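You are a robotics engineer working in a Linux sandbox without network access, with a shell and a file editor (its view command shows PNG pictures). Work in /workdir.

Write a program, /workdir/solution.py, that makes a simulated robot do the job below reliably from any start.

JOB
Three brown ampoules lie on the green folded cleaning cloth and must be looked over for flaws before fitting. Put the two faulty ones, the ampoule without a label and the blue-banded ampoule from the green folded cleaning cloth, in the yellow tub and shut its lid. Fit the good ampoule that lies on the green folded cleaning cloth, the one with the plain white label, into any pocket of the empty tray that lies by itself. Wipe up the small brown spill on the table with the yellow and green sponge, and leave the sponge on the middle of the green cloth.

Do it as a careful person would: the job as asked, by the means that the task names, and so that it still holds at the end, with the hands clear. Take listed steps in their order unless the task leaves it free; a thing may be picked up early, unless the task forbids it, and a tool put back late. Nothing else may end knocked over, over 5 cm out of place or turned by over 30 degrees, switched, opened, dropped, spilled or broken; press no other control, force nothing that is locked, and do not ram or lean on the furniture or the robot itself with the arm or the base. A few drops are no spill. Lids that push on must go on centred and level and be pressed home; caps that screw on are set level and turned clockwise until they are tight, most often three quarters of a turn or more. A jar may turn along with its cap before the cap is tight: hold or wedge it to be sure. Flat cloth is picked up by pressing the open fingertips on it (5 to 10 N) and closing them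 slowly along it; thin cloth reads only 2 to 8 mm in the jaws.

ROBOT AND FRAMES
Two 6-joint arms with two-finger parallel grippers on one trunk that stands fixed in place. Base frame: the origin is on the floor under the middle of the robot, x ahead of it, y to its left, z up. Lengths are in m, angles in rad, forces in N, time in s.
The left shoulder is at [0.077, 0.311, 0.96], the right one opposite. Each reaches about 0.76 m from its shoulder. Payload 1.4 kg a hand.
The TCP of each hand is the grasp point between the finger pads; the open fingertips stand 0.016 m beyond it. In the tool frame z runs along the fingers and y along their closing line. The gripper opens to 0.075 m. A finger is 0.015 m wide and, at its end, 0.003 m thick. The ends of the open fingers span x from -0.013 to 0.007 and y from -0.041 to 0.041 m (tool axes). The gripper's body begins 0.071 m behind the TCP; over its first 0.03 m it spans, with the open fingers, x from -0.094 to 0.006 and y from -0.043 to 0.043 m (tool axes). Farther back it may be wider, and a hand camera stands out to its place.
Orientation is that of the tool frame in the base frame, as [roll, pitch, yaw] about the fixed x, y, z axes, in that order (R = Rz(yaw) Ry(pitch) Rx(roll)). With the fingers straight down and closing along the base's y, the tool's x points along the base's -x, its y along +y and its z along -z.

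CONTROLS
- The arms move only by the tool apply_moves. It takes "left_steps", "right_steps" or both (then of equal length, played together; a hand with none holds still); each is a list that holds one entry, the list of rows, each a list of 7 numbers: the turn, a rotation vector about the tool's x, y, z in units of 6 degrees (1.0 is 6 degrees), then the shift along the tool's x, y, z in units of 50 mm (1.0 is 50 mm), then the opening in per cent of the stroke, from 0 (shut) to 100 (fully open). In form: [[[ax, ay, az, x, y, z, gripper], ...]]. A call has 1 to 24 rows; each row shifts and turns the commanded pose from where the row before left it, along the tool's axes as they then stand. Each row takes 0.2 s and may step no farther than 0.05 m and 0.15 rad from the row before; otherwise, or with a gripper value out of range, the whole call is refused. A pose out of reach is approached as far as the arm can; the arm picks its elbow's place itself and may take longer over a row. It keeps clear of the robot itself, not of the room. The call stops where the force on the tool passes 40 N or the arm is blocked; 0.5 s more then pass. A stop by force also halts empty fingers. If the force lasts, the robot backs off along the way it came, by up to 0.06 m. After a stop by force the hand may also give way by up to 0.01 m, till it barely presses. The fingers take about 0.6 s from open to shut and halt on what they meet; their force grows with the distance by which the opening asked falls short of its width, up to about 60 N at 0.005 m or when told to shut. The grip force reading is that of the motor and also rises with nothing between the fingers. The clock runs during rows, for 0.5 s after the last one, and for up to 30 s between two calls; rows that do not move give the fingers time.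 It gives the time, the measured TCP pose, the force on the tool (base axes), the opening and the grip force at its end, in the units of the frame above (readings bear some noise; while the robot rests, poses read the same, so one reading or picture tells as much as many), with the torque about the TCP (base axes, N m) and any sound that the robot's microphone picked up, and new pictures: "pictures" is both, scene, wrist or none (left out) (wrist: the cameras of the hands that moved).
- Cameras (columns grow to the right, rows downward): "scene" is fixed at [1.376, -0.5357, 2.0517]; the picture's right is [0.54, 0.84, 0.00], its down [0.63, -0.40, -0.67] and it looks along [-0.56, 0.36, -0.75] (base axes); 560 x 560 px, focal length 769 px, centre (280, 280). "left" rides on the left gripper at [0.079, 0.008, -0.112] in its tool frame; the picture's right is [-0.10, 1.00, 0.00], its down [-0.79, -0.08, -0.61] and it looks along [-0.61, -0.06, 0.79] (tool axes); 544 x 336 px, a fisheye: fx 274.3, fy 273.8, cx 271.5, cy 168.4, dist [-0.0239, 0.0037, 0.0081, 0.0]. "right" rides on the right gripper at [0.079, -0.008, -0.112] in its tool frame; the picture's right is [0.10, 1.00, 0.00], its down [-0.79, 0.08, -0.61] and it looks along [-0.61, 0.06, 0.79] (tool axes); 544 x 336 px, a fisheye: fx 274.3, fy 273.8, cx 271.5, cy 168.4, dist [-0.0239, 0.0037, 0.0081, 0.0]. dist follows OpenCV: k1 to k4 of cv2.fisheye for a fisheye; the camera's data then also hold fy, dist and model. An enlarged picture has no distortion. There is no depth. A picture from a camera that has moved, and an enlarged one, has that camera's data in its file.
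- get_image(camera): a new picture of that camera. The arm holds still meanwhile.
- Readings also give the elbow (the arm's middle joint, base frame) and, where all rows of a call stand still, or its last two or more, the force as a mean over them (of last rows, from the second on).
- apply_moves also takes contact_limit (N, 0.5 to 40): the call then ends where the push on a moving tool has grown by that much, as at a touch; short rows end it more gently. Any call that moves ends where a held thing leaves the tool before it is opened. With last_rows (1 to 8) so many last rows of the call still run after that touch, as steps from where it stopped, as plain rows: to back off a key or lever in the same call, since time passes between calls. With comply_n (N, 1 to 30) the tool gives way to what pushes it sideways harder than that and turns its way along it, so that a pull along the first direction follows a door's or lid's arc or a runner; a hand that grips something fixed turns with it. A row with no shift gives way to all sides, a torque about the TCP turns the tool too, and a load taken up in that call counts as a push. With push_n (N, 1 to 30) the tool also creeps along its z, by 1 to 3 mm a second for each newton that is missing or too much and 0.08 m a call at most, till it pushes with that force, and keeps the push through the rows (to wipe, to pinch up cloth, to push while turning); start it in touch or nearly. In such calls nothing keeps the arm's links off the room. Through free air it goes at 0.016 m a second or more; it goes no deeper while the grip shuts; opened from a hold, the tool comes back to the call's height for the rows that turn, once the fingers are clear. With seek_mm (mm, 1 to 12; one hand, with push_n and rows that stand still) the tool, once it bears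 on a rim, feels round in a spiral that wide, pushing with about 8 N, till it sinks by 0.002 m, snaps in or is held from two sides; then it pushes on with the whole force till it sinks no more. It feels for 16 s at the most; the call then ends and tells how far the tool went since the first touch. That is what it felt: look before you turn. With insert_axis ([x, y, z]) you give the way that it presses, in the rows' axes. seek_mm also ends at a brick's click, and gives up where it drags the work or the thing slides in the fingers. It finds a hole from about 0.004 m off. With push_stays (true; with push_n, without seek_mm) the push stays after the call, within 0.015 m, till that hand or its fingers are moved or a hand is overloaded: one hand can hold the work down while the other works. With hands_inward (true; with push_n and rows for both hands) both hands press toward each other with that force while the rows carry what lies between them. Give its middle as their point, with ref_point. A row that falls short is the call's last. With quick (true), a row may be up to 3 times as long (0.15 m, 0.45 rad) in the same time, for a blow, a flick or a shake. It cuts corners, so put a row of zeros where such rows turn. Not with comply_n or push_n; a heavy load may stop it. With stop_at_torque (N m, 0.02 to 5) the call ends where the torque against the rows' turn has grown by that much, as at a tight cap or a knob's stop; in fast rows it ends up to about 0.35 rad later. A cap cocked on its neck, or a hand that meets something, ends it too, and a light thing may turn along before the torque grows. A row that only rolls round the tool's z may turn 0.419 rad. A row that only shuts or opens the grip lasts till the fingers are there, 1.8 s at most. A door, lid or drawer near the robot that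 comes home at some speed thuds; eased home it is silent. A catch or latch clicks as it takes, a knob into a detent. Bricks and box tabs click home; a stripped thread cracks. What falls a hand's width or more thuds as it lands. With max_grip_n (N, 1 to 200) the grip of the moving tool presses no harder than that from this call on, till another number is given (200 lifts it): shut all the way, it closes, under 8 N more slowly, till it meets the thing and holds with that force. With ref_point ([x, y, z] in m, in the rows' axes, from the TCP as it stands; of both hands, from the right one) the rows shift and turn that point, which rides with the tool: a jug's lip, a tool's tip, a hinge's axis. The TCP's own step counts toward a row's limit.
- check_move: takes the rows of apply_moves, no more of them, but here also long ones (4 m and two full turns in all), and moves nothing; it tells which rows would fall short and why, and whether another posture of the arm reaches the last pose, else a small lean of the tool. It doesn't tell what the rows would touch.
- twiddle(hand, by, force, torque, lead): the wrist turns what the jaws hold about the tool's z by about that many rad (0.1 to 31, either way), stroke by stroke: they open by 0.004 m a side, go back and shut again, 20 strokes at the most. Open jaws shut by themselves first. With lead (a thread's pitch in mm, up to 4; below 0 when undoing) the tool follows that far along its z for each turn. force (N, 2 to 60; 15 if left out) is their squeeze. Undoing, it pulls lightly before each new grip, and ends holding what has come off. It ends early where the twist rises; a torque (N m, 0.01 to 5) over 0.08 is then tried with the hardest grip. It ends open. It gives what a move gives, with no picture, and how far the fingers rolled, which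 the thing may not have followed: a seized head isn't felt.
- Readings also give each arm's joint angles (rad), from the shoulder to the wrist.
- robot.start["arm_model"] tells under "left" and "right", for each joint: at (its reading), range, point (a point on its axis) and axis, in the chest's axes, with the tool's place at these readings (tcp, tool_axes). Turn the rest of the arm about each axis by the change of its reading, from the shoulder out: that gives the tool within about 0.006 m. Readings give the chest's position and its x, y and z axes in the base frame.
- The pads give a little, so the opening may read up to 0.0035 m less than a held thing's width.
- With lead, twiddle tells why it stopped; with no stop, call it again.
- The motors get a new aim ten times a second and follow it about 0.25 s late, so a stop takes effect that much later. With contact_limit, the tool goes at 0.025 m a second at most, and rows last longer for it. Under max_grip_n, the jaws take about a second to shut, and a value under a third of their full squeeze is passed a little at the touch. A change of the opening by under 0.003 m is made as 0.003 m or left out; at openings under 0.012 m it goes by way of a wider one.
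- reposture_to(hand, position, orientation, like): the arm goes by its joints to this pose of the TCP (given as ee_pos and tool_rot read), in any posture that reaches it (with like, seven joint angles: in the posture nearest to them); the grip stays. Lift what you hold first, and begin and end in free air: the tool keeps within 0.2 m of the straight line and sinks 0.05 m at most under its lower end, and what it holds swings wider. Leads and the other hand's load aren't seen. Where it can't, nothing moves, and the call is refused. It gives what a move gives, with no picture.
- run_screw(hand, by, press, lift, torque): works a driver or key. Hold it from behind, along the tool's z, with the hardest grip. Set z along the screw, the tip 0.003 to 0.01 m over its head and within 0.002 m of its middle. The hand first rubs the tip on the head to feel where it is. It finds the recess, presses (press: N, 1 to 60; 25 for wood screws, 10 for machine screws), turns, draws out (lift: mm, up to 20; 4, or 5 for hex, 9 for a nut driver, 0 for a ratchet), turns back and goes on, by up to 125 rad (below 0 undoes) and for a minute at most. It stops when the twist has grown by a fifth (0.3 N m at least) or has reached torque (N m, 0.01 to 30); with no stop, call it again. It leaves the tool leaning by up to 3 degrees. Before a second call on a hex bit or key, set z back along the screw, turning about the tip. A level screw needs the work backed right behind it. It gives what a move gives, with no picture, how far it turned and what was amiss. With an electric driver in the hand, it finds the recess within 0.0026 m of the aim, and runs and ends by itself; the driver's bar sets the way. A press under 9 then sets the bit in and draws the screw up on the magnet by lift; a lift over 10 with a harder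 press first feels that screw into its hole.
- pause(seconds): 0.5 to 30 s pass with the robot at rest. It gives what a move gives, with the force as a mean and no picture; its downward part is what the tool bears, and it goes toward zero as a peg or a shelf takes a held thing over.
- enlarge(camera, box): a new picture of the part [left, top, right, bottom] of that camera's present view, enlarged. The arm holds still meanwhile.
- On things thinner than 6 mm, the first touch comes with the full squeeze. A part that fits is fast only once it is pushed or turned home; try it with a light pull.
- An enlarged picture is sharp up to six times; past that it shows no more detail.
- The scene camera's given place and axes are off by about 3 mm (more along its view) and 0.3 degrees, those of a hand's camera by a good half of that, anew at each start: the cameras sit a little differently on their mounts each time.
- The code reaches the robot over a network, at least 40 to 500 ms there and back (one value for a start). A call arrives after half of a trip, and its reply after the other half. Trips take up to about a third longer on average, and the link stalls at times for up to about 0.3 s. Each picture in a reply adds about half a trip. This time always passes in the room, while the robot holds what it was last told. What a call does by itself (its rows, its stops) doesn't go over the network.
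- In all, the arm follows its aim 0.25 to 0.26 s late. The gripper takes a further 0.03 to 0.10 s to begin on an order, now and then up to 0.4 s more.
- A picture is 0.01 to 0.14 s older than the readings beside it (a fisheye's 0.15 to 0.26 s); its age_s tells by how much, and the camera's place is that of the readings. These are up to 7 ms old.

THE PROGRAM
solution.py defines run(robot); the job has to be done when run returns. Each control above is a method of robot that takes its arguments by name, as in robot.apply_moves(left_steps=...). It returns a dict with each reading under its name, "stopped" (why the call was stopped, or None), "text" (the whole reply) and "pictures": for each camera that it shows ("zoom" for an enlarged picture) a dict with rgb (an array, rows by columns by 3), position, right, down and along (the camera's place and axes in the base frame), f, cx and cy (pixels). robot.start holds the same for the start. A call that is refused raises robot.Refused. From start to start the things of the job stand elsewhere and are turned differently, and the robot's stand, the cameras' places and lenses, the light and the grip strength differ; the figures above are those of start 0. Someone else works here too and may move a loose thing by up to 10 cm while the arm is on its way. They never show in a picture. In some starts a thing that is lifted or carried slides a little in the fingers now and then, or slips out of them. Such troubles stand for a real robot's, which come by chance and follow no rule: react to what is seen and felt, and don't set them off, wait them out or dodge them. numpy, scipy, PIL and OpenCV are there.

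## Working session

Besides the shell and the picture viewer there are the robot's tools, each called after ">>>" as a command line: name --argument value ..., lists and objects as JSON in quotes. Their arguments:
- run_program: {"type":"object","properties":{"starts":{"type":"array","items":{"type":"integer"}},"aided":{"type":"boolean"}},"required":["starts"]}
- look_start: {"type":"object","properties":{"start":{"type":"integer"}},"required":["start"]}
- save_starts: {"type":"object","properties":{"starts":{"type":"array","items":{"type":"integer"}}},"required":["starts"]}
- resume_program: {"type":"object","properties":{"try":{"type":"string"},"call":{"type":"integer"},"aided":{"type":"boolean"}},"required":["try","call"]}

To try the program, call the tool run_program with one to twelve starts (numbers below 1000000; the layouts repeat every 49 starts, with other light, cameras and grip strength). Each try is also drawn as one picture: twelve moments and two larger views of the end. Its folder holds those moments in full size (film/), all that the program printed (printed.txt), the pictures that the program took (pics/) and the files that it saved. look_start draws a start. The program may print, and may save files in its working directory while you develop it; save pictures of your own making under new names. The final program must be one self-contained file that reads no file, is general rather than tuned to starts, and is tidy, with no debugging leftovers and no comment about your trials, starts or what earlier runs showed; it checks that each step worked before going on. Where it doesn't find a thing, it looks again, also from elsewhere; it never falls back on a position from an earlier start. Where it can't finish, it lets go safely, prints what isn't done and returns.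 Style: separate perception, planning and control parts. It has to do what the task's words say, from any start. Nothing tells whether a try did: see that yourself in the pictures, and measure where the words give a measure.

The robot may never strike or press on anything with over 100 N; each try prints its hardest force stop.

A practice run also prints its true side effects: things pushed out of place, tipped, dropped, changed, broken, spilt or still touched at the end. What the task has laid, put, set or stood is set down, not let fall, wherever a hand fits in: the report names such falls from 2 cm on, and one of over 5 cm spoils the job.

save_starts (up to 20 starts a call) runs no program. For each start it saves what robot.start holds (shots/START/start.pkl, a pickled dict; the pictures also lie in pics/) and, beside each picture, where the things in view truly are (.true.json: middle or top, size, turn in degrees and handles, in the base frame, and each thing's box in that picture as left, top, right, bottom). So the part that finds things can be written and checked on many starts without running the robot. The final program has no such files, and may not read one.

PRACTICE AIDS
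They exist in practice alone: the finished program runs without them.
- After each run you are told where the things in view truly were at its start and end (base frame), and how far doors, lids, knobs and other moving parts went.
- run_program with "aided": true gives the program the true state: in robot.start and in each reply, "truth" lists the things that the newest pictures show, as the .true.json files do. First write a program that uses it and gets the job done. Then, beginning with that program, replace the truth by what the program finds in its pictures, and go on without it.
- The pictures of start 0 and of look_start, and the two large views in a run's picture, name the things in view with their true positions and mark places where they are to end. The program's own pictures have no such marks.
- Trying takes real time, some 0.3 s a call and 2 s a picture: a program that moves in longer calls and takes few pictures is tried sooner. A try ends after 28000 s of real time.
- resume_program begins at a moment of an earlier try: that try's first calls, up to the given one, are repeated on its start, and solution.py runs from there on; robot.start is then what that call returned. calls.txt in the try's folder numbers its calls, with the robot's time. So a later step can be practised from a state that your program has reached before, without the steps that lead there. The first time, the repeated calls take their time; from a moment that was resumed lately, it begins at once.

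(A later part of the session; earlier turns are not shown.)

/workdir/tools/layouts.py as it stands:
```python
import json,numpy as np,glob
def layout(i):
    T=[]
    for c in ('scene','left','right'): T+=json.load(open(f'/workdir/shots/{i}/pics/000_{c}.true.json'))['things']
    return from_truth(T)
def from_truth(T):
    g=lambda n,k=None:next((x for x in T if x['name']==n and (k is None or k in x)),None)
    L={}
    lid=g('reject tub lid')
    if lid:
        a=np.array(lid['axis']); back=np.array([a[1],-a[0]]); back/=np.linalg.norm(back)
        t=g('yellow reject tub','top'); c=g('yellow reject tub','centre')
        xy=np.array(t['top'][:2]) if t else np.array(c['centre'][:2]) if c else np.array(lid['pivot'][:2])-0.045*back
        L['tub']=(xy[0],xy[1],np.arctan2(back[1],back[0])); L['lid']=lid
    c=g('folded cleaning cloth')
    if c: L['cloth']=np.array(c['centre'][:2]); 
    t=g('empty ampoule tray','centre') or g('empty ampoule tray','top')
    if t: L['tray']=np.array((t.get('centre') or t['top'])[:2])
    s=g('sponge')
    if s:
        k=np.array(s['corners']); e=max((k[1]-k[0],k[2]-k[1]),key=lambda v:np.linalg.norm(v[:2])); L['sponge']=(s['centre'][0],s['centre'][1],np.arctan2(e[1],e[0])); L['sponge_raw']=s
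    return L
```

View /workdir/view/a.png

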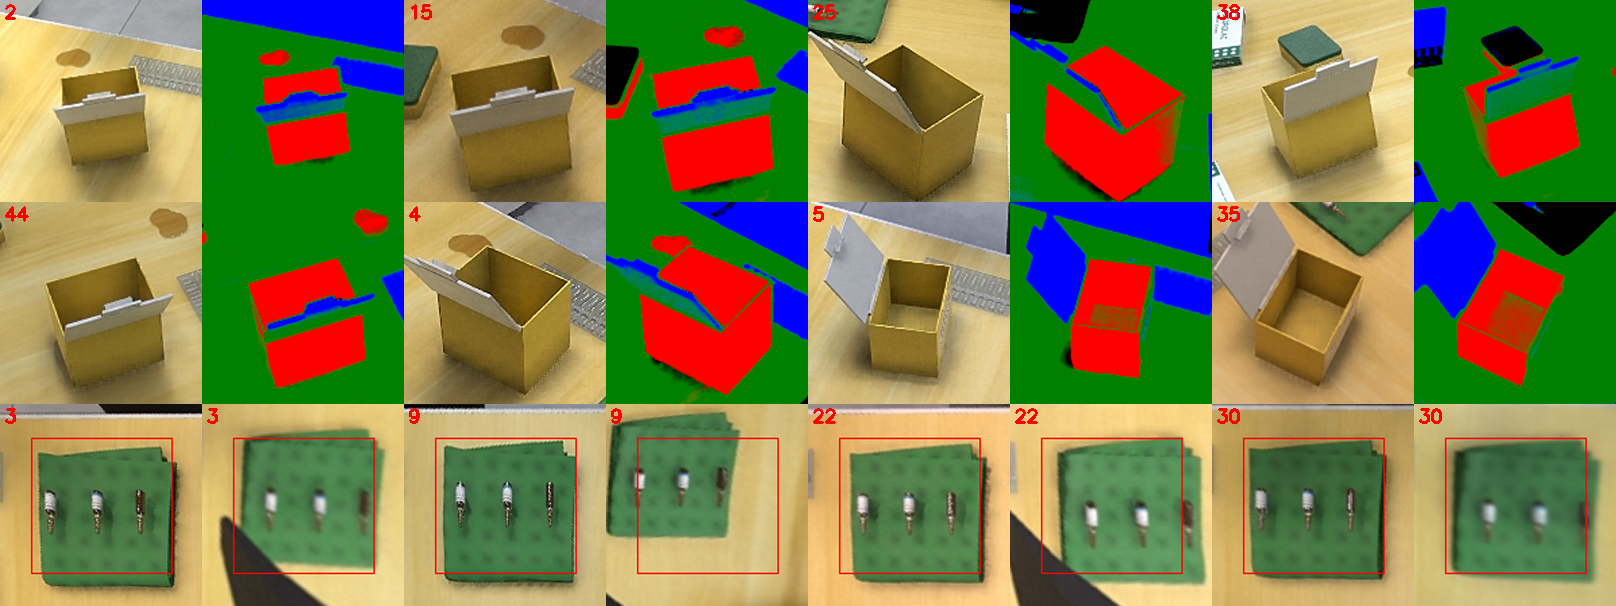

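```bash
cd /workdir && ls -la . src tools && cat src/a_head.py src/b1_geometry.py src/b2_shapes.py
```

```text
.:
total 52
drwxr-xr-x  9 agent agent  4096 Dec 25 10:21 .
drwxr-xr-x 22 root  root   4096 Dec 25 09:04 ..
drwxr-xr-x  2 agent agent  4096 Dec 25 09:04 pics
drwxr-xr-x 17 agent agent  4096 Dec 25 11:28 runs
drwxr-xr-x 51 agent agent  4096 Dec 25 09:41 shots
-rw-r--r--  1 agent agent 13969 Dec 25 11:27 solution.py
drwxr-xr-x  2 agent agent  4096 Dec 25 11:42 src
drwxr-xr-x  3 agent agent  4096 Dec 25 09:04 start0
drwxr-xr-x  3 agent agent  4096 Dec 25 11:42 tools
drwxr-xr-x  2 agent agent  4096 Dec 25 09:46 view

src:
total 48
drwxr-xr-x 2 agent agent  4096 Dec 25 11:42 .
drwxr-xr-x 9 agent agent  4096 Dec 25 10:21 ..
-rw-r--r-- 1 agent agent   208 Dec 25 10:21 a_head.py
-rw-r--r-- 1 agent agent  5710 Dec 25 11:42 b1_geometry.py
-rw-r--r-- 1 agent agent  4037 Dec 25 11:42 b2_shapes.py
-rw-r--r-- 1 agent agent  5874 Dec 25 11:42 c_camera.py
-rw-r--r-- 1 agent agent 10810 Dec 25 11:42 d_finding.py
-rw-r--r-- 1 agent agent  3993 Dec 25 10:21 f_control.py

tools:
total 44
drwxr-xr-x 3 agent agent 4096 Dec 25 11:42 .
drwxr-xr-x 9 agent agent 4096 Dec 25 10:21 ..
drwxr-xr-x 2 agent agent 4096 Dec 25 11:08 __pycache__
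-rw-r--r-- 1 agent agent 4279 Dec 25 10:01 dev.py
-rw-r--r-- 1 agent agent 2161 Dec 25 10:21 dev2.py
-rw-r--r-- 1 agent agent 1147 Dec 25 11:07 layouts.py
-rw-r--r-- 1 agent agent  395 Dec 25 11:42 lib.py
-rw-r--r-- 1 agent agent  783 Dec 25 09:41 sheet.py
-rw-r--r-- 1 agent agent  449 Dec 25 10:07 showlog.py
-rw-r--r-- 1 agent agent  767 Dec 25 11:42 vis.py
"""Ampoule inspection job for a two-armed robot."""
from dataclasses import dataclass, replace

import cv2
import numpy as np
from scipy import ndimage, optimize
from scipy.spatial.transform import Rotation


# =============================================================================
# Geometry and kinematics
# =============================================================================

UP = np.array([0.0, 0.0, 1.0])
HANDS = ("left", "right")
SHOULDER_AXIS = {"left": np.array([0.06, 0.3, 0.96]), "right": np.array([0.06, -0.3, 0.96])}
SHOULDER_OFFSET, UPPER_ARM, FOREARM, FOREARM_CRANK, WRIST_LINK = 0.02, 0.264, 0.2522, 0.2402, 0.0741
WRIST_IN_TOOL = np.array([-0.044, 0.0, -0.1662])
TIP_IN_TOOL = np.array([0.0, 0.0, 0.016])
STROKE = 0.075
JOINT_LOW = np.array([-2.0, -1.45, 0.36, -1.47, -1.45, -1.99])
JOINT_HIGH = np.array([2.0, 1.98, 2.72, 1.47, 1.45, 1.99])


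def unit(v):
    v = np.asarray(v, float)
    return v / np.maximum(np.linalg.norm(v, axis=-1, keepdims=True), 1e-12)


def wrap(angle, period=2 * np.pi):
    return (angle + period / 2) % period - period / 2


def heading(yaw):
    yaw = np.asarray(yaw, float)
    return np.stack([np.cos(yaw), np.sin(yaw), np.zeros_like(yaw)], axis=-1)


def turn(rotvec):
    return Rotation.from_rotvec(rotvec).as_matrix()


def turn_of(matrix):
    return Rotation.from_matrix(matrix).as_rotvec()


def frame(position, rotation=np.eye(3)):
    """Homogeneous pose, or a stack of them."""
    position, rotation = np.asarray(position, float), np.asarray(rotation, float)
    pose = np.zeros(np.broadcast_shapes(position.shape[:-1], rotation.shape[:-2]) + (4, 4))
    pose[..., :3, :3], pose[..., :3, 3], pose[..., 3, 3] = rotation, position, 1.0
    return pose


def carry(pose, points):
    """Points given in a pose's own axes, expressed in its parent's."""
    return np.asarray(points) @ np.swapaxes(pose[..., :3, :3], -1, -2) + (
        pose[..., None, :3, 3] if pose.ndim > 2 and np.ndim(points) > 1 else pose[..., :3, 3])


def shifted(pose, shift):
    moved = pose.copy()
    moved[..., :3, 3] += shift
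    return moved


def tool_rotation(yaw, tilt, lean=0.0):
    """Fingers down, then tilted toward the heading `yaw` and leant to its left."""
    angles = np.stack(np.broadcast_arrays(yaw, np.negative(tilt), lean), axis=-1).astype(float)
    return Rotation.from_euler("ZYX", angles).as_matrix() @ np.diag([-1.0, 1.0, -1.0])


def tool_pose(point, rotation, in_tool=TIP_IN_TOOL):
    """The tool pose that brings a point of the tool (by default the fingertips) to `point`."""
    return frame(np.asarray(point) - rotation @ in_tool, rotation)


def tip_of(pose):
    return pose[..., :3, 3] + pose[..., :3, :3] @ TIP_IN_TOOL


def true_pose(reading, slant):
    """Where a tool stands whose reading is off by `slant`: a tilt about x and y, and a height."""
    return frame(reading[..., :3, 3] + slant[2] * UP, turn([slant[0], slant[1], 0.0]) @ reading[..., :3, :3])


def gap_between(a, b):
    """Distance and angle between two poses."""
    return np.linalg.norm(a[:3, 3] - b[:3, 3]), np.linalg.norm(turn_of(a[:3, :3].T @ b[:3, :3]))


def line_between(a, b, step, angle_step=0.11):
    """Poses from a (left out) to b with the fingertips on a straight line."""
    start, end, twist = tip_of(a), tip_of(b), turn_of(a[:3, :3].T @ b[:3, :3])
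    count = int(np.ceil(max(np.linalg.norm(end - start) / step, np.linalg.norm(twist) / angle_step, 1)))
    share = np.arange(1, count + 1)[:, None] / count
    return tool_pose(start + share * (end - start), a[:3, :3] @ turn(share * twist))


def solve_arm(hand, pose):
    """Joint angles (base, shoulder, elbow bend, wrist pitch, wrist yaw, roll) for tool poses."""
    x, z = pose[..., :3, 0], pose[..., :3, 2]
    wrist = pose[..., :3, 3] + pose[..., :3, :3] @ WRIST_IN_TOOL - SHOULDER_AXIS[hand]
    base = np.arctan2(wrist[..., 1], wrist[..., 0])
    out, side = heading(base), heading(base + np.pi / 2)
    sideways = np.sum(z * side, axis=-1)
    link = unit(z - sideways[..., None] * side)
    knuckle = wrist - WRIST_LINK * link
    reach, height = np.sum(knuckle * out, axis=-1) - SHOULDER_OFFSET, knuckle[..., 2]
    cosine = (reach ** 2 + height ** 2 - UPPER_ARM ** 2 - FOREARM ** 2) / (2 * UPPER_ARM * FOREARM)
    bend = np.arccos(np.clip(cosine, -1, 1))
    shoulder = np.arctan2(reach, height) - np.arctan2(FOREARM * np.sin(bend), UPPER_ARM + FOREARM * np.cos(bend))
    pitch = np.arctan2(-link[..., 2], np.sum(link * out, axis=-1)) - (shoulder + bend + FOREARM_CRANK - np.pi / 2)
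    across = np.cross(side, link)
    roll = np.arctan2(np.sum(x * np.cross(z, across), axis=-1), np.sum(x * across, axis=-1))
    return np.stack([base, shoulder, bend, wrap(pitch), np.arcsin(np.clip(sideways, -1, 1)), roll], axis=-1)


def arm_links(hand, joints):
    """Elbow, knuckle (wrist pitch joint), wrist yaw axis and tool pose for joint angles."""
    base, shoulder, bend, pitch, yaw, roll = np.moveaxis(np.asarray(joints)[..., None], -2, 0)
    out, side = heading(base[..., 0]), heading(base[..., 0] + np.pi / 2)
    elbow = SHOULDER_AXIS[hand] + (SHOULDER_OFFSET + UPPER_ARM * np.sin(shoulder)) * out
    elbow = elbow + UPPER_ARM * np.cos(shoulder) * UP
    knuckle = elbow + FOREARM * (np.sin(shoulder + bend) * out + np.cos(shoulder + bend) * UP)
    slope = shoulder + bend + FOREARM_CRANK - np.pi / 2 + pitch
    link = np.cos(slope) * out - np.sin(slope) * UP
    z, across = np.cos(yaw) * link + np.sin(yaw) * side, np.cross(side, link)
    x = np.cos(roll) * across + np.sin(roll) * np.cross(z, across)
    rotation = np.stack([x, np.cross(z, x), z], axis=-1)
    return elbow, knuckle, across, frame(knuckle + WRIST_LINK * link - rotation @ WRIST_IN_TOOL, rotation)


def joint_margin(joints):
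    """How far (rad) the joints stay inside their working ranges; negative when out of reach."""
    return np.minimum(joints - JOINT_LOW, JOINT_HIGH - joints).min(axis=-1)



# =============================================================================
# Shapes of the gripper and of the things (own axes, z = 0 where a thing rests)
# =============================================================================

TABLE_Z = 0.72
CLOTH_HALF, CLOTH_HEIGHT = (0.081, 0.082), 0.020
SPONGE_HALF, SPONGE_HEIGHT = (0.045, 0.030), 0.032
TRAY_HALF, TRAY_HEIGHT = (0.030, 0.071), 0.007        # x runs along the pockets, foot end first
POCKETS = (np.arange(10) - 4.5) * 0.013
SEATED_HEIGHT = 0.006
TUB_HALF, TUB_HEIGHT, TUB_WALL = (0.0425, 0.055), 0.095, 0.003      # x points at the hinge
HINGE = np.array([0.045, 0.0, TUB_HEIGHT])
LID_LENGTH, LID_HALF_WIDTH, LID_THICKNESS, TAB_LENGTH, TAB_HALF_WIDTH = 0.088, 0.056, 0.004, 0.100, 0.015
AMPOULE_RADIUS = 0.00525                              # x runs from foot to tip, origin mid-axis
AMPOULE_BODY = np.array([[-25, 4.0], [-23.8, 5.25], [2.5, 5.25], [6.0, 2.6]]) / 1000      # (x, radius)
AMPOULE_HEAD = np.array([[8.0, 2.2], [11.0, 3.3], [13.0, 3.2], [23.8, 1.7], [25, 0.8]]) / 1000
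FINGER_SECTIONS = np.array([[16, -6, 2.5], [0, -20, 5.0], [-8, -28, 6.5], [-35, -54, 19], [-42, -66, 22.5],
                            [-52, -96, 27], [-64, -96, 27]]) / 1000      # (z, back edge x, thickness)
FINGER_FRONT = 0.006


@dataclass(frozen=True)
class Thing:
    """Where something lies. `lid` is the tub's opening angle, `ground` what the thing rests on."""
    kind: str
    position: np.ndarray
    yaw: float = 0.0
    lid: float = 0.0
    ground: str = "table"

    @property
    def pose(self):
        return frame(self.position, turn(self.yaw * UP))


def lattice(*axes):
    return np.stack(np.meshgrid(*axes, indexing="ij"), axis=-1).reshape(-1, len(axes)).astype(float)


def span(low, high, spacing):
    return np.linspace(low, high, int(np.ceil(abs(high - low) / spacing)) + 1)


def sheet_of(half, z, spacing, inset=0.0):
    """Points that fill a level rectangle."""
    return lattice(*(span(inset - h, h - inset, spacing) for h in half), [z])


def rim_of(half, z, spacing, outset=0.0):
    """Points along the border of a level rectangle."""
    points = sheet_of(half, z, spacing, -outset)
    return points[np.any(np.abs(points[:, :2]) > np.add(half, outset - 1e-6), axis=1)]


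def block(half, low, high, bevel=0.0):
    """Corners of an upright block with bevelled upright edges."""
    x, y = half
    return np.unique(np.vstack([lattice([-x, x], [bevel - y, y - bevel], [low, high]),
                                lattice([bevel - x, x - bevel], [-y, y], [low, high])]), axis=0)


def revolved(profile, count=24):
    angle = np.arange(count) * 2 * np.pi / count
    return np.vstack([np.column_stack([np.full(count, x), r * np.cos(angle), r * np.sin(angle)]) for x, r in profile])


def lid_frame(angle):
    """The lid's axes in the tub's: x from the hinge to the tab, z out of its outer face."""
    angle = np.asarray(angle, float)
    zero = np.zeros_like(angle)
    return frame(HINGE, turn(np.stack([zero, angle, zero], axis=-1)) @ np.diag([-1.0, -1.0, 1.0]))


def lid_corners(angle):
    return carry(lid_frame(angle), lattice([0.003, LID_LENGTH], [-LID_HALF_WIDTH, LID_HALF_WIDTH], [0, LID_THICKNESS]))


def finger_points(side, opening, spacing):
    """Points on one finger's edges and outer face, in tool axes."""
    points = []
    for z in np.unique(np.concatenate([span(0.016, -0.064, spacing), FINGER_SECTIONS[:, 0]]).round(4)):
        back, thickness = (np.interp(-z, -FINGER_SECTIONS[:, 0], FINGER_SECTIONS[:, k]) for k in (1, 2))
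        points += [lattice(span(back, FINGER_FRONT, 2 * spacing), [opening / 2 + thickness], [z]),
                   lattice([back, FINGER_FRONT], [opening / 2], [z])]
    return np.vstack(points) * [1, side, 1]


def palm_points(spacing):
    """Points on the gripper's body, in tool axes."""
    half = (0.0515, 0.043)
    return np.vstack([rim_of(half, z, spacing) for z in (-0.062, -0.075, -0.088)]
                     + [sheet_of(half, -0.062, 1.5 * spacing, 0.015)]) + [-0.0455, 0, 0]
```

```bash
cd /workdir && cat src/c_camera.py src/d_finding.py
```

```text
# =============================================================================
# Perception: cameras and colours
# =============================================================================

class Camera:
    """A pinhole or fisheye camera at a pose (axes: right, down, along)."""

    def __init__(self, picture):
        axes = np.column_stack([picture["right"], picture["down"], picture["along"]])
        self.pose = frame(picture["position"], Rotation.from_matrix(axes).as_matrix())
        self.focal = np.array([picture["f"], picture.get("fy", picture["f"])])
        self.centre = np.array([picture["cx"], picture["cy"]]) - 0.5
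        self.size = np.array(picture["rgb"].shape[1::-1])
        self.lens = None
        if picture.get("model") == "fisheye":
            angle = np.linspace(0, 1.5, 300)
            self.lens = angle, angle * np.polyval([*picture["dist"][::-1], 1.0], angle ** 2)

    def project(self, points, pose=None):
        """Pixels of points in the base frame."""
        pose = self.pose if pose is None else pose
        local = (np.asarray(points) - pose[:3, 3]) @ pose[:3, :3]
        if self.lens is None:
            flat = local[..., :2] / np.maximum(local[..., 2:], 1e-3)
        else:
            off_axis = np.arctan2(np.linalg.norm(local[..., :2], axis=-1), local[..., 2])
            flat = unit(local[..., :2]) * np.interp(off_axis, *self.lens)[..., None]
        return self.centre + self.focal * flat

    def rays(self, pixels):
        """Unit directions, in the base frame, in which pixels look."""
        flat = (np.asarray(pixels, float) - self.centre) / self.focal
        if self.lens is not None:
            off_axis = np.interp(np.linalg.norm(flat, axis=-1), *self.lens[::-1])
            flat = unit(flat) * np.tan(off_axis)[..., None]
        return unit(np.concatenate([flat, np.ones_like(flat[..., :1])], axis=-1)) @ self.pose[:3, :3].T

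    def cast(self, pixels, height):
        """Where the pixels' rays meet a level plane."""
        rays = self.rays(pixels)
        return self.pose[:3, 3] + rays * (height - self.pose[2, 3]) / np.minimum(rays[..., 2:], -1e-3)

    def sees(self, pixels, border=0):
        return np.all((pixels >= border) & (pixels <= self.size - 1 - border), axis=-1)


def ramp(value, low, high):
    return np.clip((value - low) / (high - low), 0, 1)


def sample(image, pixels, outside=0.0):
    """Bilinear look-up of an image at a two-dimensional array of pixels."""
    return cv2.remap(image, pixels.astype(np.float32), None, cv2.INTER_LINEAR,
                     borderMode=cv2.BORDER_CONSTANT, borderValue=[outside] * 4)


class Shot:
    """A picture, with its colours measured against the wood of the table."""

    WOOD = np.array([0.12, -0.48, 0.0])      # log(R/G), log(B/G), log(G)
    CLOTH = np.array([-0.52, -0.50, -0.42])

    def __init__(self, picture, wrist=None, hiding=()):
        """`wrist` is the tool pose read with a hand camera's picture; `hiding` lists point sets in the way."""
        self.camera, self.wrist = Camera(picture), wrist
        self.given_pose = self.camera.pose
        self.clear = np.ones(picture["rgb"].shape[:2], np.float32)
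        for points in hiding:
            cv2.fillConvexPoly(self.clear, cv2.convexHull(self.camera.project(points).round().astype(np.int32)), 0)
        margin = 2 * int(0.008 * self.camera.focal[0]) + 1
        self.clear = cv2.erode(self.clear, np.ones((margin, margin)))
        log = np.log(cv2.GaussianBlur(picture["rgb"].astype(np.float32), (0, 0), 0.7) + 4)
        self.tones = np.dstack([log[..., 0] - log[..., 1], log[..., 2] - log[..., 1], log[..., 1]])
        self.tones -= self._cast().astype(np.float32)
        self.colours = self._colours()

    def _cast(self):
        """The picture's colour cast and exposure, from the wood or else the cloth."""
        tones = self.tones[::3, ::3][self.clear[::3, ::3] > 0]
        red, blue, light = tones.T
        wood = (red > -0.06) & (red < 0.33) & (blue < -0.24) & (blue > -0.85) & (light > np.log(105))
        for mask, nominal in ((wood, self.WOOD), (red < -0.25, self.CLOTH)):
            if mask.mean() > 0.04:
                return np.median(tones[mask], axis=0) - nominal
        return np.array([0.0, 0.0, np.log(200)])

    def _colours(self):
        """For each colour, how well (0 to 1) every pixel shows it."""
        red, blue, light = np.moveaxis(self.tones, -1, 0)
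        green = ramp(-red, 0.12, 0.32) * ramp(-blue, 0.0, 0.12)
        mustard = ramp(-blue, 0.64, 0.88) * ramp(red, -0.12, -0.02)
        pale = ramp(blue, -0.38, -0.22) * ramp(-np.abs(red), -0.28, -0.16) * ramp(light, -1.2, -0.9)
        tea = ramp(red + 0.17 * blue, 0.055, 0.095) * ramp(-blue, 0.55, 0.70)
        wood = ramp(blue, -0.88, -0.70) * ramp(-blue, 0.20, 0.32) * ramp(red, -0.12, 0.0) * ramp(light, -1.1, -0.8)
        wood *= ramp(-red, -0.30, -0.20)
        clear_plastic = pale * ramp(-light, -0.08, 0.04)
        glass = (1 - green) * (1 - wood) * (1 - pale)
        return {"green": green, "mustard": mustard, "pale": pale, "tea": tea, "wood": wood, "plastic": clear_plastic,
                "tub": np.maximum(mustard, 0.5 * pale), "lid": np.maximum(pale, 0.5 * mustard), "glass": glass,
                "not green": ramp(red, -0.44, -0.24), "not wood": 1 - wood, "not glass": 1 - glass}

    def pose_with(self, slant):
        """The camera's pose if the hand truly stands `slant` off its reading."""
        if self.wrist is None:
            return self.given_pose
        return true_pose(self.wrist, slant) @ np.linalg.inv(self.wrist) @ self.given_pose

    def top_view(self, image, grid, height):
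        """An image laid on a level plane; zero where the camera cannot see the plane."""
        pixels = self.camera.project(np.dstack([grid, np.full(grid.shape[:2], height)]))
        return sample(image * self.clear, pixels)


# =============================================================================
# Perception: finding things in a picture and fitting their outlines
# =============================================================================

WORK_AREA = (np.array([0.20, -0.56]), np.array([0.80, 0.42]))
SYMMETRY = {"cloth": np.pi / 2, "sponge": np.pi, "tray": np.pi, "spill": 0.0, "tub": 2 * np.pi, "ampoule": 2 * np.pi}
AMPOULE_COLOURS = {"cloth": ("not green", "green"), "table": ("not wood", "wood"),
                   "tray": ("glass", "not glass"), "lid": ("glass", "not glass")}


def patches_of(thing):
    """What a thing looks like from afar: (colour, weight, points on one level)."""
    if thing.kind == "cloth":
        return [("green", 1, sheet_of(CLOTH_HALF, CLOTH_HEIGHT, 0.006, 0.004)),
                ("not green", 0.5, rim_of(CLOTH_HALF, CLOTH_HEIGHT / 2, 0.003, 0.014))]
    if thing.kind == "sponge":
        return [("green", 1, sheet_of(SPONGE_HALF, SPONGE_HEIGHT, 0.003, 0.003)),
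                ("not green", 1, rim_of(SPONGE_HALF, SPONGE_HEIGHT - 0.003, 0.003, 0.008))]
    if thing.kind == "tray":
        return [("plastic", 1, sheet_of(TRAY_HALF, TRAY_HEIGHT, 0.003, 0.003)),
                ("wood", 1, rim_of(TRAY_HALF, TRAY_HEIGHT / 2, 0.003, 0.009))]
    if thing.kind == "spill":
        ring = heading(np.arange(48) * np.pi / 24)
        return [("tea", 1, np.vstack([ring * r for r in (0.004, 0.009, 0.014)])), ("wood", 0.6, ring * 0.034)]
    if thing.kind == "tub":
        across = span(0.005 - LID_HALF_WIDTH, LID_HALF_WIDTH - 0.005, 0.003)
        return ([("tub", 1, rim_of(TUB_HALF, z, 0.003, -0.005)) for z in (0.006, 0.045, 0.089)]
                + [("lid", 0.5, carry(lid_frame(thing.lid), lattice([r], across, [0.002]))) for r in (0.02, 0.05, 0.08)])
    inside, around = AMPOULE_COLOURS[thing.ground]
    body = lattice(span(-0.023, 0.002, 0.001), span(-0.0035, 0.0035, 0.001), [0])
    if inside == "glass":
        body = body[np.abs(body[:, 0] + 0.0105) > 0.009]          # leaves out the label
    beside = np.vstack([lattice(span(-0.024, 0.002, 0.001), [-0.0085, 0.0085], [0]),
                        lattice(span(0.008, 0.026, 0.001), [-0.0055, 0.0055], [0]),
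                        lattice([-0.032, 0.030], span(-0.005, 0.005, 0.001), [0])])
    return [(inside, 1, body), (inside, 0.6, lattice(span(0.009, 0.022, 0.001), [-0.001, 0, 0.001], [0])),
            (around, 1.6, beside)]


def parts_of(thing):
    """A thing as convex parts: (colour, corners)."""
    if thing.kind == "cloth":
        return [("green", block(CLOTH_HALF, 0.006, CLOTH_HEIGHT))]
    if thing.kind == "sponge":
        return [("green", block(SPONGE_HALF, SPONGE_HEIGHT - 0.006, SPONGE_HEIGHT, 0.005))]
    if thing.kind == "tray":
        return [("pale", block(TRAY_HALF, 0.0, TRAY_HEIGHT))]
    if thing.kind == "tub":
        return [("mustard", block(TUB_HALF, 0.0, TUB_HEIGHT)), ("pale", lid_corners(thing.lid))]
    if thing.kind == "ampoule":
        return [(AMPOULE_COLOURS[thing.ground][0], revolved(profile)) for profile in (AMPOULE_BODY, AMPOULE_HEAD)]
    return []


def search(shot, thing, reach=None, count=1, avoid=()):
    """The best matches, as (score, thing), within `reach` of where `thing` lay or else on the whole work area."""
    cell = 0.0012 if thing.kind == "ampoule" else 0.003
    low, high = WORK_AREA if reach is None else (thing.position[:2] - reach, thing.position[:2] + reach)
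    patches = patches_of(thing)
    pad = int(max(np.linalg.norm(points[:, :2], axis=1).max() for _, _, points in patches) / cell) + 2
    axes = [np.arange(a - pad * cell, b + pad * cell, cell) for a, b in zip(low, high)]
    grid = np.stack(np.meshgrid(*axes, indexing="ij"), axis=-1)
    views = [shot.top_view(2 * shot.colours[colour] - 1, grid, thing.position[2] + points[0, 2])
             for colour, _, points in patches]
    total, period = sum(weight for _, weight, _ in patches), SYMMETRY[thing.kind]
    best, best_yaw = np.full(grid.shape[:2], -1.0), np.zeros(grid.shape[:2])
    for yaw in thing.yaw + (wrap(np.arange(0, period - 0.01, np.pi / 24), period) if period else np.zeros(1)):
        score = 0
        for view, (_, weight, points) in zip(views, patches):
            kernel = np.zeros((2 * pad + 1,) * 2, np.float32)
            np.add.at(kernel, tuple(pad + np.round(points @ turn(yaw * UP)[:2].T / cell).astype(int).T), 1)
            score = score + cv2.filter2D(view, -1, kernel * (weight / total / len(points)), borderType=0)
        best_yaw[score > best] = yaw
        best = np.maximum(best, score)
    best[np.any((grid < low) | (grid > high), axis=-1)] = -1
    found = []
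    for position, radius in avoid:
        best[np.linalg.norm(grid - position[:2], axis=-1) < radius] = -1
    for _ in range(count):
        index = np.unravel_index(best.argmax(), best.shape)
        found.append((best[index], replace(thing, position=np.append(grid[index], thing.position[2]), yaw=best_yaw[index])))
        offset = (grid - grid[index]) @ turn(best_yaw[index] * UP)[:2, :2]
        best[np.all(np.abs(offset) < (0.045, 0.009), axis=-1)] = -1
    return found


def silhouette(camera, pose, corners, count):
    """Samples along a convex part's silhouette: weights on its corners, pixels and outward normals."""
    hull = cv2.convexHull(camera.project(corners, pose).astype(np.float32), returnPoints=False).ravel()
    after = np.roll(hull, -1)
    ends = np.cumsum(np.linalg.norm(corners[after] - corners[hull], axis=1))
    along = np.interp((np.arange(count) + 0.5) / count * ends[-1], np.append(0, ends), np.arange(len(hull) + 1))
    edge, share = along.astype(int), along % 1
    weights = np.zeros((count, len(corners)))
    weights[np.arange(count), hull[edge]] += 1 - share
    weights[np.arange(count), after[edge]] += share
    points = weights @ corners
    pixels = camera.project(points, pose)
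    tangent = unit(camera.project(points + 1e-4 * unit(corners[after[edge]] - corners[hull[edge]]), pose) - pixels)
    return weights, pixels, tangent[:, ::-1] * [1, -1]


def find_edges(shot, colour, pixels, normals, reach):
    """Along each normal, within `reach` pixels: where the colour ends, how clearly, and whether it is in view."""
    offsets = np.arange(-int(reach) - 5, int(reach) + 6, dtype=float)
    track = pixels[:, None] + offsets[:, None] * normals[:, None]
    seen = sample(shot.clear, track) > 0.99
    step = ndimage.correlate1d(sample(shot.colours[colour], track), np.array([1, 1, 1, 0, 0, 0, -1, -1, -1]) / 3)
    step *= ndimage.minimum_filter1d(seen, 7) & (np.abs(offsets) <= reach)
    peak = np.argmax(step * np.exp(-0.5 * (offsets / (reach + 1)) ** 2), axis=1)
    change = np.linalg.norm(np.gradient(sample(shot.tones, track), axis=1) * [1.5, 1.0, 0.3], axis=-1)
    pull = change ** 4 * (np.abs(offsets - offsets[peak, None]) <= 2) + 1e-12 * (offsets == offsets[peak, None])
    return pull @ offsets / pull.sum(axis=1), step[np.arange(len(peak)), peak], seen[:, len(offsets) // 2]


def fit_outline(shot, scene, spread, reaches, count=110):
    """Fit parameters so that the silhouettes lie on the picture's edges.

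    `scene(parameters)` gives the camera's pose and the convex parts; the parameters start at zero
    and are expected within `spread`. `reaches` (m) are the ever narrower bands searched for edges.
    Returns the parameters and the share of the visible outline that the picture confirms.
    """
    camera, spread, values = shot.camera, np.asarray(spread), np.zeros(len(spread))
    for reach in (*reaches, reaches[-1]):
        pose, parts = scene(values)
        scale = camera.focal[0] / np.linalg.norm(parts[0][1].mean(axis=0) - pose[:3, 3])
        band = max(reach * scale, 2.0)
        weights, edges = [], []
        for colour, corners in parts:
            mix, pixels, normals = silhouette(camera, pose, corners, count)
            offset, strength, seen = find_edges(shot, colour, pixels, normals, band)
            weights.append(mix)
            edges.append((normals, np.sum(pixels * normals, axis=1) + offset, strength, seen))
        normals, target, strength, seen = (np.concatenate(column) for column in zip(*edges))

        def misfit(trial):
            trial_pose, trial_parts = scene(trial)
            points = np.vstack([mix @ corners for mix, (_, corners) in zip(weights, trial_parts)])
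            return np.sum(camera.project(points, trial_pose) * normals, axis=1) - target

        for _ in range(4):
            error = misfit(values)
            slope = np.column_stack([misfit(values + 1e-3 * row) - error for row in np.diag(spread)]) / 1e-3
            trust = 0.25 * ramp(strength, 0.25, 0.6) / (1 + (error / (0.35 * band)) ** 2) ** 2
            trust *= min(1.0, (reaches[-1] * scale + 2) / band) ** 2
            values = values - spread * np.linalg.solve(slope.T @ (trust[:, None] * slope) + np.eye(len(spread)),
                                                       slope.T @ (trust * error) + values / spread)
    confirmed = (strength > 0.3) & (np.abs(misfit(values)) < 0.6 * band)
    return values, confirmed.sum() / max(seen.sum(), 0.5 * len(seen))


def lid_angle(shot, tub):
    """The lid's opening that best explains the picture, for a tub whose box is known."""
    angles, scores = np.radians(np.arange(0, 128, 2.5)), []
    for angle in angles:
        corners = carry(tub.pose, lid_corners(angle))
        _, pixels, normals = silhouette(shot.camera, shot.camera.pose, corners, 80)
        scale = shot.camera.focal[0] / np.linalg.norm(corners.mean(axis=0) - shot.camera.pose[:3, 3])
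        face = shot.camera.project(carry(tub.pose @ lid_frame(angle), lattice(span(0.01, 0.08, 0.01), span(-0.05, 0.05, 0.01), [0.002])))
        scores.append(find_edges(shot, "pale", pixels, normals, max(0.002 * scale, 2))[1].mean()
                      + 0.5 * sample((shot.colours["pale"] - 1) * shot.clear, face[None]).mean()
                      - 0.02 * abs(angle - tub.lid))
    return angles[np.argmax(scores)]


def refine(shot, thing, slant, height_only=False):
    """Fit a thing that lies level, and with it the slant of the hand that took the picture."""
    fine = thing.kind == "ampoule"
    tilt = 1e-4 if fine or height_only else 0.04

    def moved(values):
        return replace(thing, position=thing.position + [*values[:2], 0], yaw=thing.yaw + values[2], lid=thing.lid + values[3])

    def scene(values):
        trial = moved(values)
        return shot.pose_with(slant + values[4:]), [(colour, carry(trial.pose, corners)) for colour, corners in parts_of(trial)]

    reaches = (0.003, 0.002, 0.001, 0.0006) if fine else (0.012, 0.008, 0.004, 0.002, 0.0012)
    values, quality = fit_outline(shot, scene, [0.02, 0.02, 0.2, 0.1, tilt, tilt, 0.005], reaches)
    return moved(values), slant + values[4:], quality
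```

```bash
cd /workdir && cat src/f_control.py tools/lib.py tools/vis.py tools/dev2.py /tmp/t1.py
```

```text
# =============================================================================
# Control: moving the arms
# =============================================================================

JOINT_FRICTION = np.array([0.003, 0.013, 0.010, 0.006, 0.005, 0.005])   # rad of command lost to friction


class Arm:
    """One arm. Poses here are those that its motors read."""

    def __init__(self, link, hand):
        self.link, self.hand = link, hand
        self.aim = self.pose                 # the robot's commanded pose, tracked row by row
        self.aim_known = True
        self.width = self.opening            # commanded opening

    @property
    def pose(self):
        reading = self.link.reading
        return frame(reading[self.hand + "_ee_pos"],
                     Rotation.from_euler("xyz", reading[self.hand + "_tool_rot"]).as_matrix())

    @property
    def opening(self):
        return self.link.reading[self.hand + "_opening"]

    def _send(self, aims, **options):
        """Play commanded poses as rows. Returns why the robot stopped, or None."""
        percent = float(np.clip(100 * self.width / STROKE, 0, 100))
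        for first in range(0, len(aims), 24):
            batch, rows, last = aims[first:first + 24], [], self.aim
            for aim in batch:
                step = np.linalg.inv(last) @ aim
                rows.append([*(np.degrees(turn_of(step[:3, :3])) / 6).tolist(), *(step[:3, 3] / 0.05).tolist(), percent])
                last = aim
            reply = self.link.call("apply_moves", **{self.hand + "_steps": [rows]}, **options)
            trouble = reply["stopped"] or next((key for key in reply if "out of reach" in key), None)
            if trouble or "push_n" in options:
                self.aim, self.aim_known = self.pose, False
            else:
                self.aim = last
            if trouble:
                return trouble
        return None

    def follow(self, poses, **options):
        """Lead the tool through poses, aiming each joint beyond them by what friction will take."""
        start = now = solve_arm(self.hand, self.pose)
        slack = solve_arm(self.hand, self.aim) - now
        limit = np.clip(np.abs(slack), JOINT_FRICTION, 1.8 * JOINT_FRICTION)
        low, high = np.where(slack < 0, -limit, -JOINT_FRICTION), np.where(slack > 0, limit, JOINT_FRICTION)
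        aims, last = [], self.aim
        for joints in solve_arm(self.hand, np.asarray(poses)):
            slack = np.clip(slack + 8 * (joints - now), low, high)
            now = joints
            aims.extend(line_between(last, arm_links(self.hand, joints + slack)[3], 0.045, 0.14))
            last = aims[-1]
        known = self.aim_known
        trouble = self._send(aims, **options)
        if not known and not trouble and np.abs(now - start).max() > 0.1:
            here = solve_arm(self.hand, self.pose)
            self.aim, self.aim_known = arm_links(self.hand, here + slack)[3], True
        return trouble

    def move(self, target, step=0.03, **options):
        return self.follow(line_between(self.pose, target, step), **options)

    def settle(self, target, tolerance=0.001, step=0.02, tries=4):
        """Move, then correct until the fingertips read within the tolerance."""
        for _ in range(tries):
            trouble = self.move(target, step)
            if trouble or np.linalg.norm(tip_of(self.pose) - tip_of(target)) < tolerance:
                break
        return trouble

    def grip(self, width, force=None):
        self.width = width
        self._send([self.aim], **({} if force is None else {"max_grip_n": force}))
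        return self.opening


class Link:
    """The connection to the robot and its newest reading."""

    def __init__(self, robot):
        self.robot, self.reading = robot, dict(robot.start)

    def call(self, name, **arguments):
        reply = getattr(self.robot, name)(**arguments)
        if "left_ee_pos" in reply:
            self.reading = reply
        return reply

import glob,pickle,json,sys
sys.path.insert(0,'/workdir/tools')
for f in sorted(glob.glob('/workdir/src/*.py')): exec(compile(open(f).read(),f,'exec'))
from sheet import sheet
from layouts import layout,from_truth
np.set_printoptions(precision=4,suppress=True,linewidth=170)
def start(i): return pickle.load(open(f'/workdir/shots/{i}/start.pkl','rb'))
exec(open('/workdir/tools/vis.py').read())
def draw(shot,rgb,parts,pose=None,col=(0,0,255)):
    im=np.ascontiguousarray(rgb[...,::-1])
    for c,k in parts:
        w,p,n=silhouette(shot.camera,pose if pose is not None else shot.camera.pose,k,90)
        for q in p:
            if abs(q).max()<2000: cv2.circle(im,tuple((q*16).round().astype(int)),12,col,-1,cv2.LINE_AA,4)
    return im
def wparts(t): return [(c,carry(t.pose,k)) for c,k in parts_of(t)]
def hiding(W,op): return [carry(W,p) for p in (finger_points(1,op,0.01),finger_points(-1,op,0.01),palm_points(0.02)[:, :])]
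def rpose(r,h): return frame(r[h+'_ee_pos'],Rotation.from_euler('xyz',r[h+'_tool_rot']).as_matrix())
def shot_of(pic,cam,r):
    if cam=='scene': return Shot(pic)
    W=rpose(r,cam); return Shot(pic,W,hiding(W,r[cam+'_opening']))
import sys,pickle; sys.path.insert(0,'/workdir/tools')
from layouts import from_truth
np.set_printoptions(precision=4,suppress=True,linewidth=160)
rad=np.radians
class X:
    def __init__(s,robot):
        s.robot=robot; s.link=Link(robot); s.A={h:Arm(s.link,h) for h in HANDS}; s.log=[]
        s.scene=robot.get_image(camera='scene'); s.T=s.scene.get('truth'); s.scene=s.scene['pictures']['scene']
    def at(s,n): return np.array(next(x for x in s.T if x['name']==n and 'centre' in x)['centre'])
    def enl(s,cam,box,tag=None):
        r=s.robot.enlarge(camera=cam,box=[int(v) for v in box]); z=r['pictures']['zoom']
        s.log.append(dict(tag=tag,cam=cam,pic=z,read={k:v for k,v in s.link.reading.items() if k not in('pictures','text','truth')},truth=r.get('truth')))
    def zoom(s,p,half,tag='s'):
        pic=s.scene; d=np.asarray(p)-pic['position']; z=d@pic['along']
        c=np.array([pic['cx']+pic['f']*(d@pic['right'])/z, pic['cy']+pic['f']*(d@pic['down'])/z]); hh=min(279,half*pic['f']/z)
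        c=np.clip(c,hh,560-hh); s.enl('scene',[c[0]-hh,c[1]-hh,c[0]+hh,c[1]+hh],tag)
    def look(s,h,tag=None,half=130,cy=150): s.enl(h,[272-half,max(0,cy-half),272+half,max(0,cy-half)+2*half],tag)
    def truth(s,*names):
        T=s.robot.get_image(camera='scene')['truth']
        print('   truth',[(t['name'][:9],*[t[k] for k in('centre','yaw','tilt','now','foot_top_z') if k in t]) for t in T if t['name'] in names and 'centre' in t and t['centre'][1]<0.3 and t['centre'][0]<0.72])
    def tip(s,h,p,R,n=1,step=0.03,say=True,tol=0.001,**kw):
        a=s.A[h]; T=tool_pose(p,R); out=[]
        for k in range(n):
            tr=a.move(T,step,**kw); e=(tip_of(a.pose)-p)*1000; out.append(e.round(1).tolist())
            if tr or np.linalg.norm(e)<tol*1000: break
        if say: print('tip',np.asarray(p).round(3),out,s.link.reading[h+'_wrist_force'],tr or '',s.extra() or '')
    def extra(s): return [l[:150] for l in s.link.reading['text'].split('\n') if not l.startswith(('left_','right_','time_s','chest','stopped')) and 'joints allow' not in l]
def run(robot):
    x=X(robot)
    try: go(x)
    finally: pickle.dump(x.log,open('log.pkl','wb'))
import sys; sys.path.insert(0,'/workdir/tools')
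from lib import *
import time
cam=sys.argv[1]; bad=[]
for i in range(49):
    s=start(i); L=layout(i); sh=shot_of(s['pictures'][cam],cam,s); line=f'{i:2d}'
    tr=dict(cloth=(*L['cloth'],0),tray=(*L['tray'],0),spill=(*(L['tray']+[0.005,-0.17]),0),sponge=L['sponge'],tub=L['tub']); t0=time.time(); cl=None
    for k in tr:
        th=Thing(k,np.array([0,0,TABLE_Z]),lid=np.radians(120))
        sc,f=search(sh,th,avoid=[(cl.position,0.11)] if k=='sponge' else ())[0]; q=0
        if k=='cloth': cl=f
        if k!='spill': f,sl,q=refine(sh,f,np.zeros(3))
        e=np.linalg.norm(f.position[:2]-tr[k][:2])*1000; ey=np.degrees(wrap(f.yaw-tr[k][2],SYMMETRY[k] or 1e-9))
        line+=f' |{k[:3]} {sc:.2f} {q:.2f} {e:4.0f} {ey:4.0f}'+(f' {np.degrees(f.lid):3.0f}' if k=='tub' else '')
    print(line,'%.1fs'%(time.time()-t0))
```

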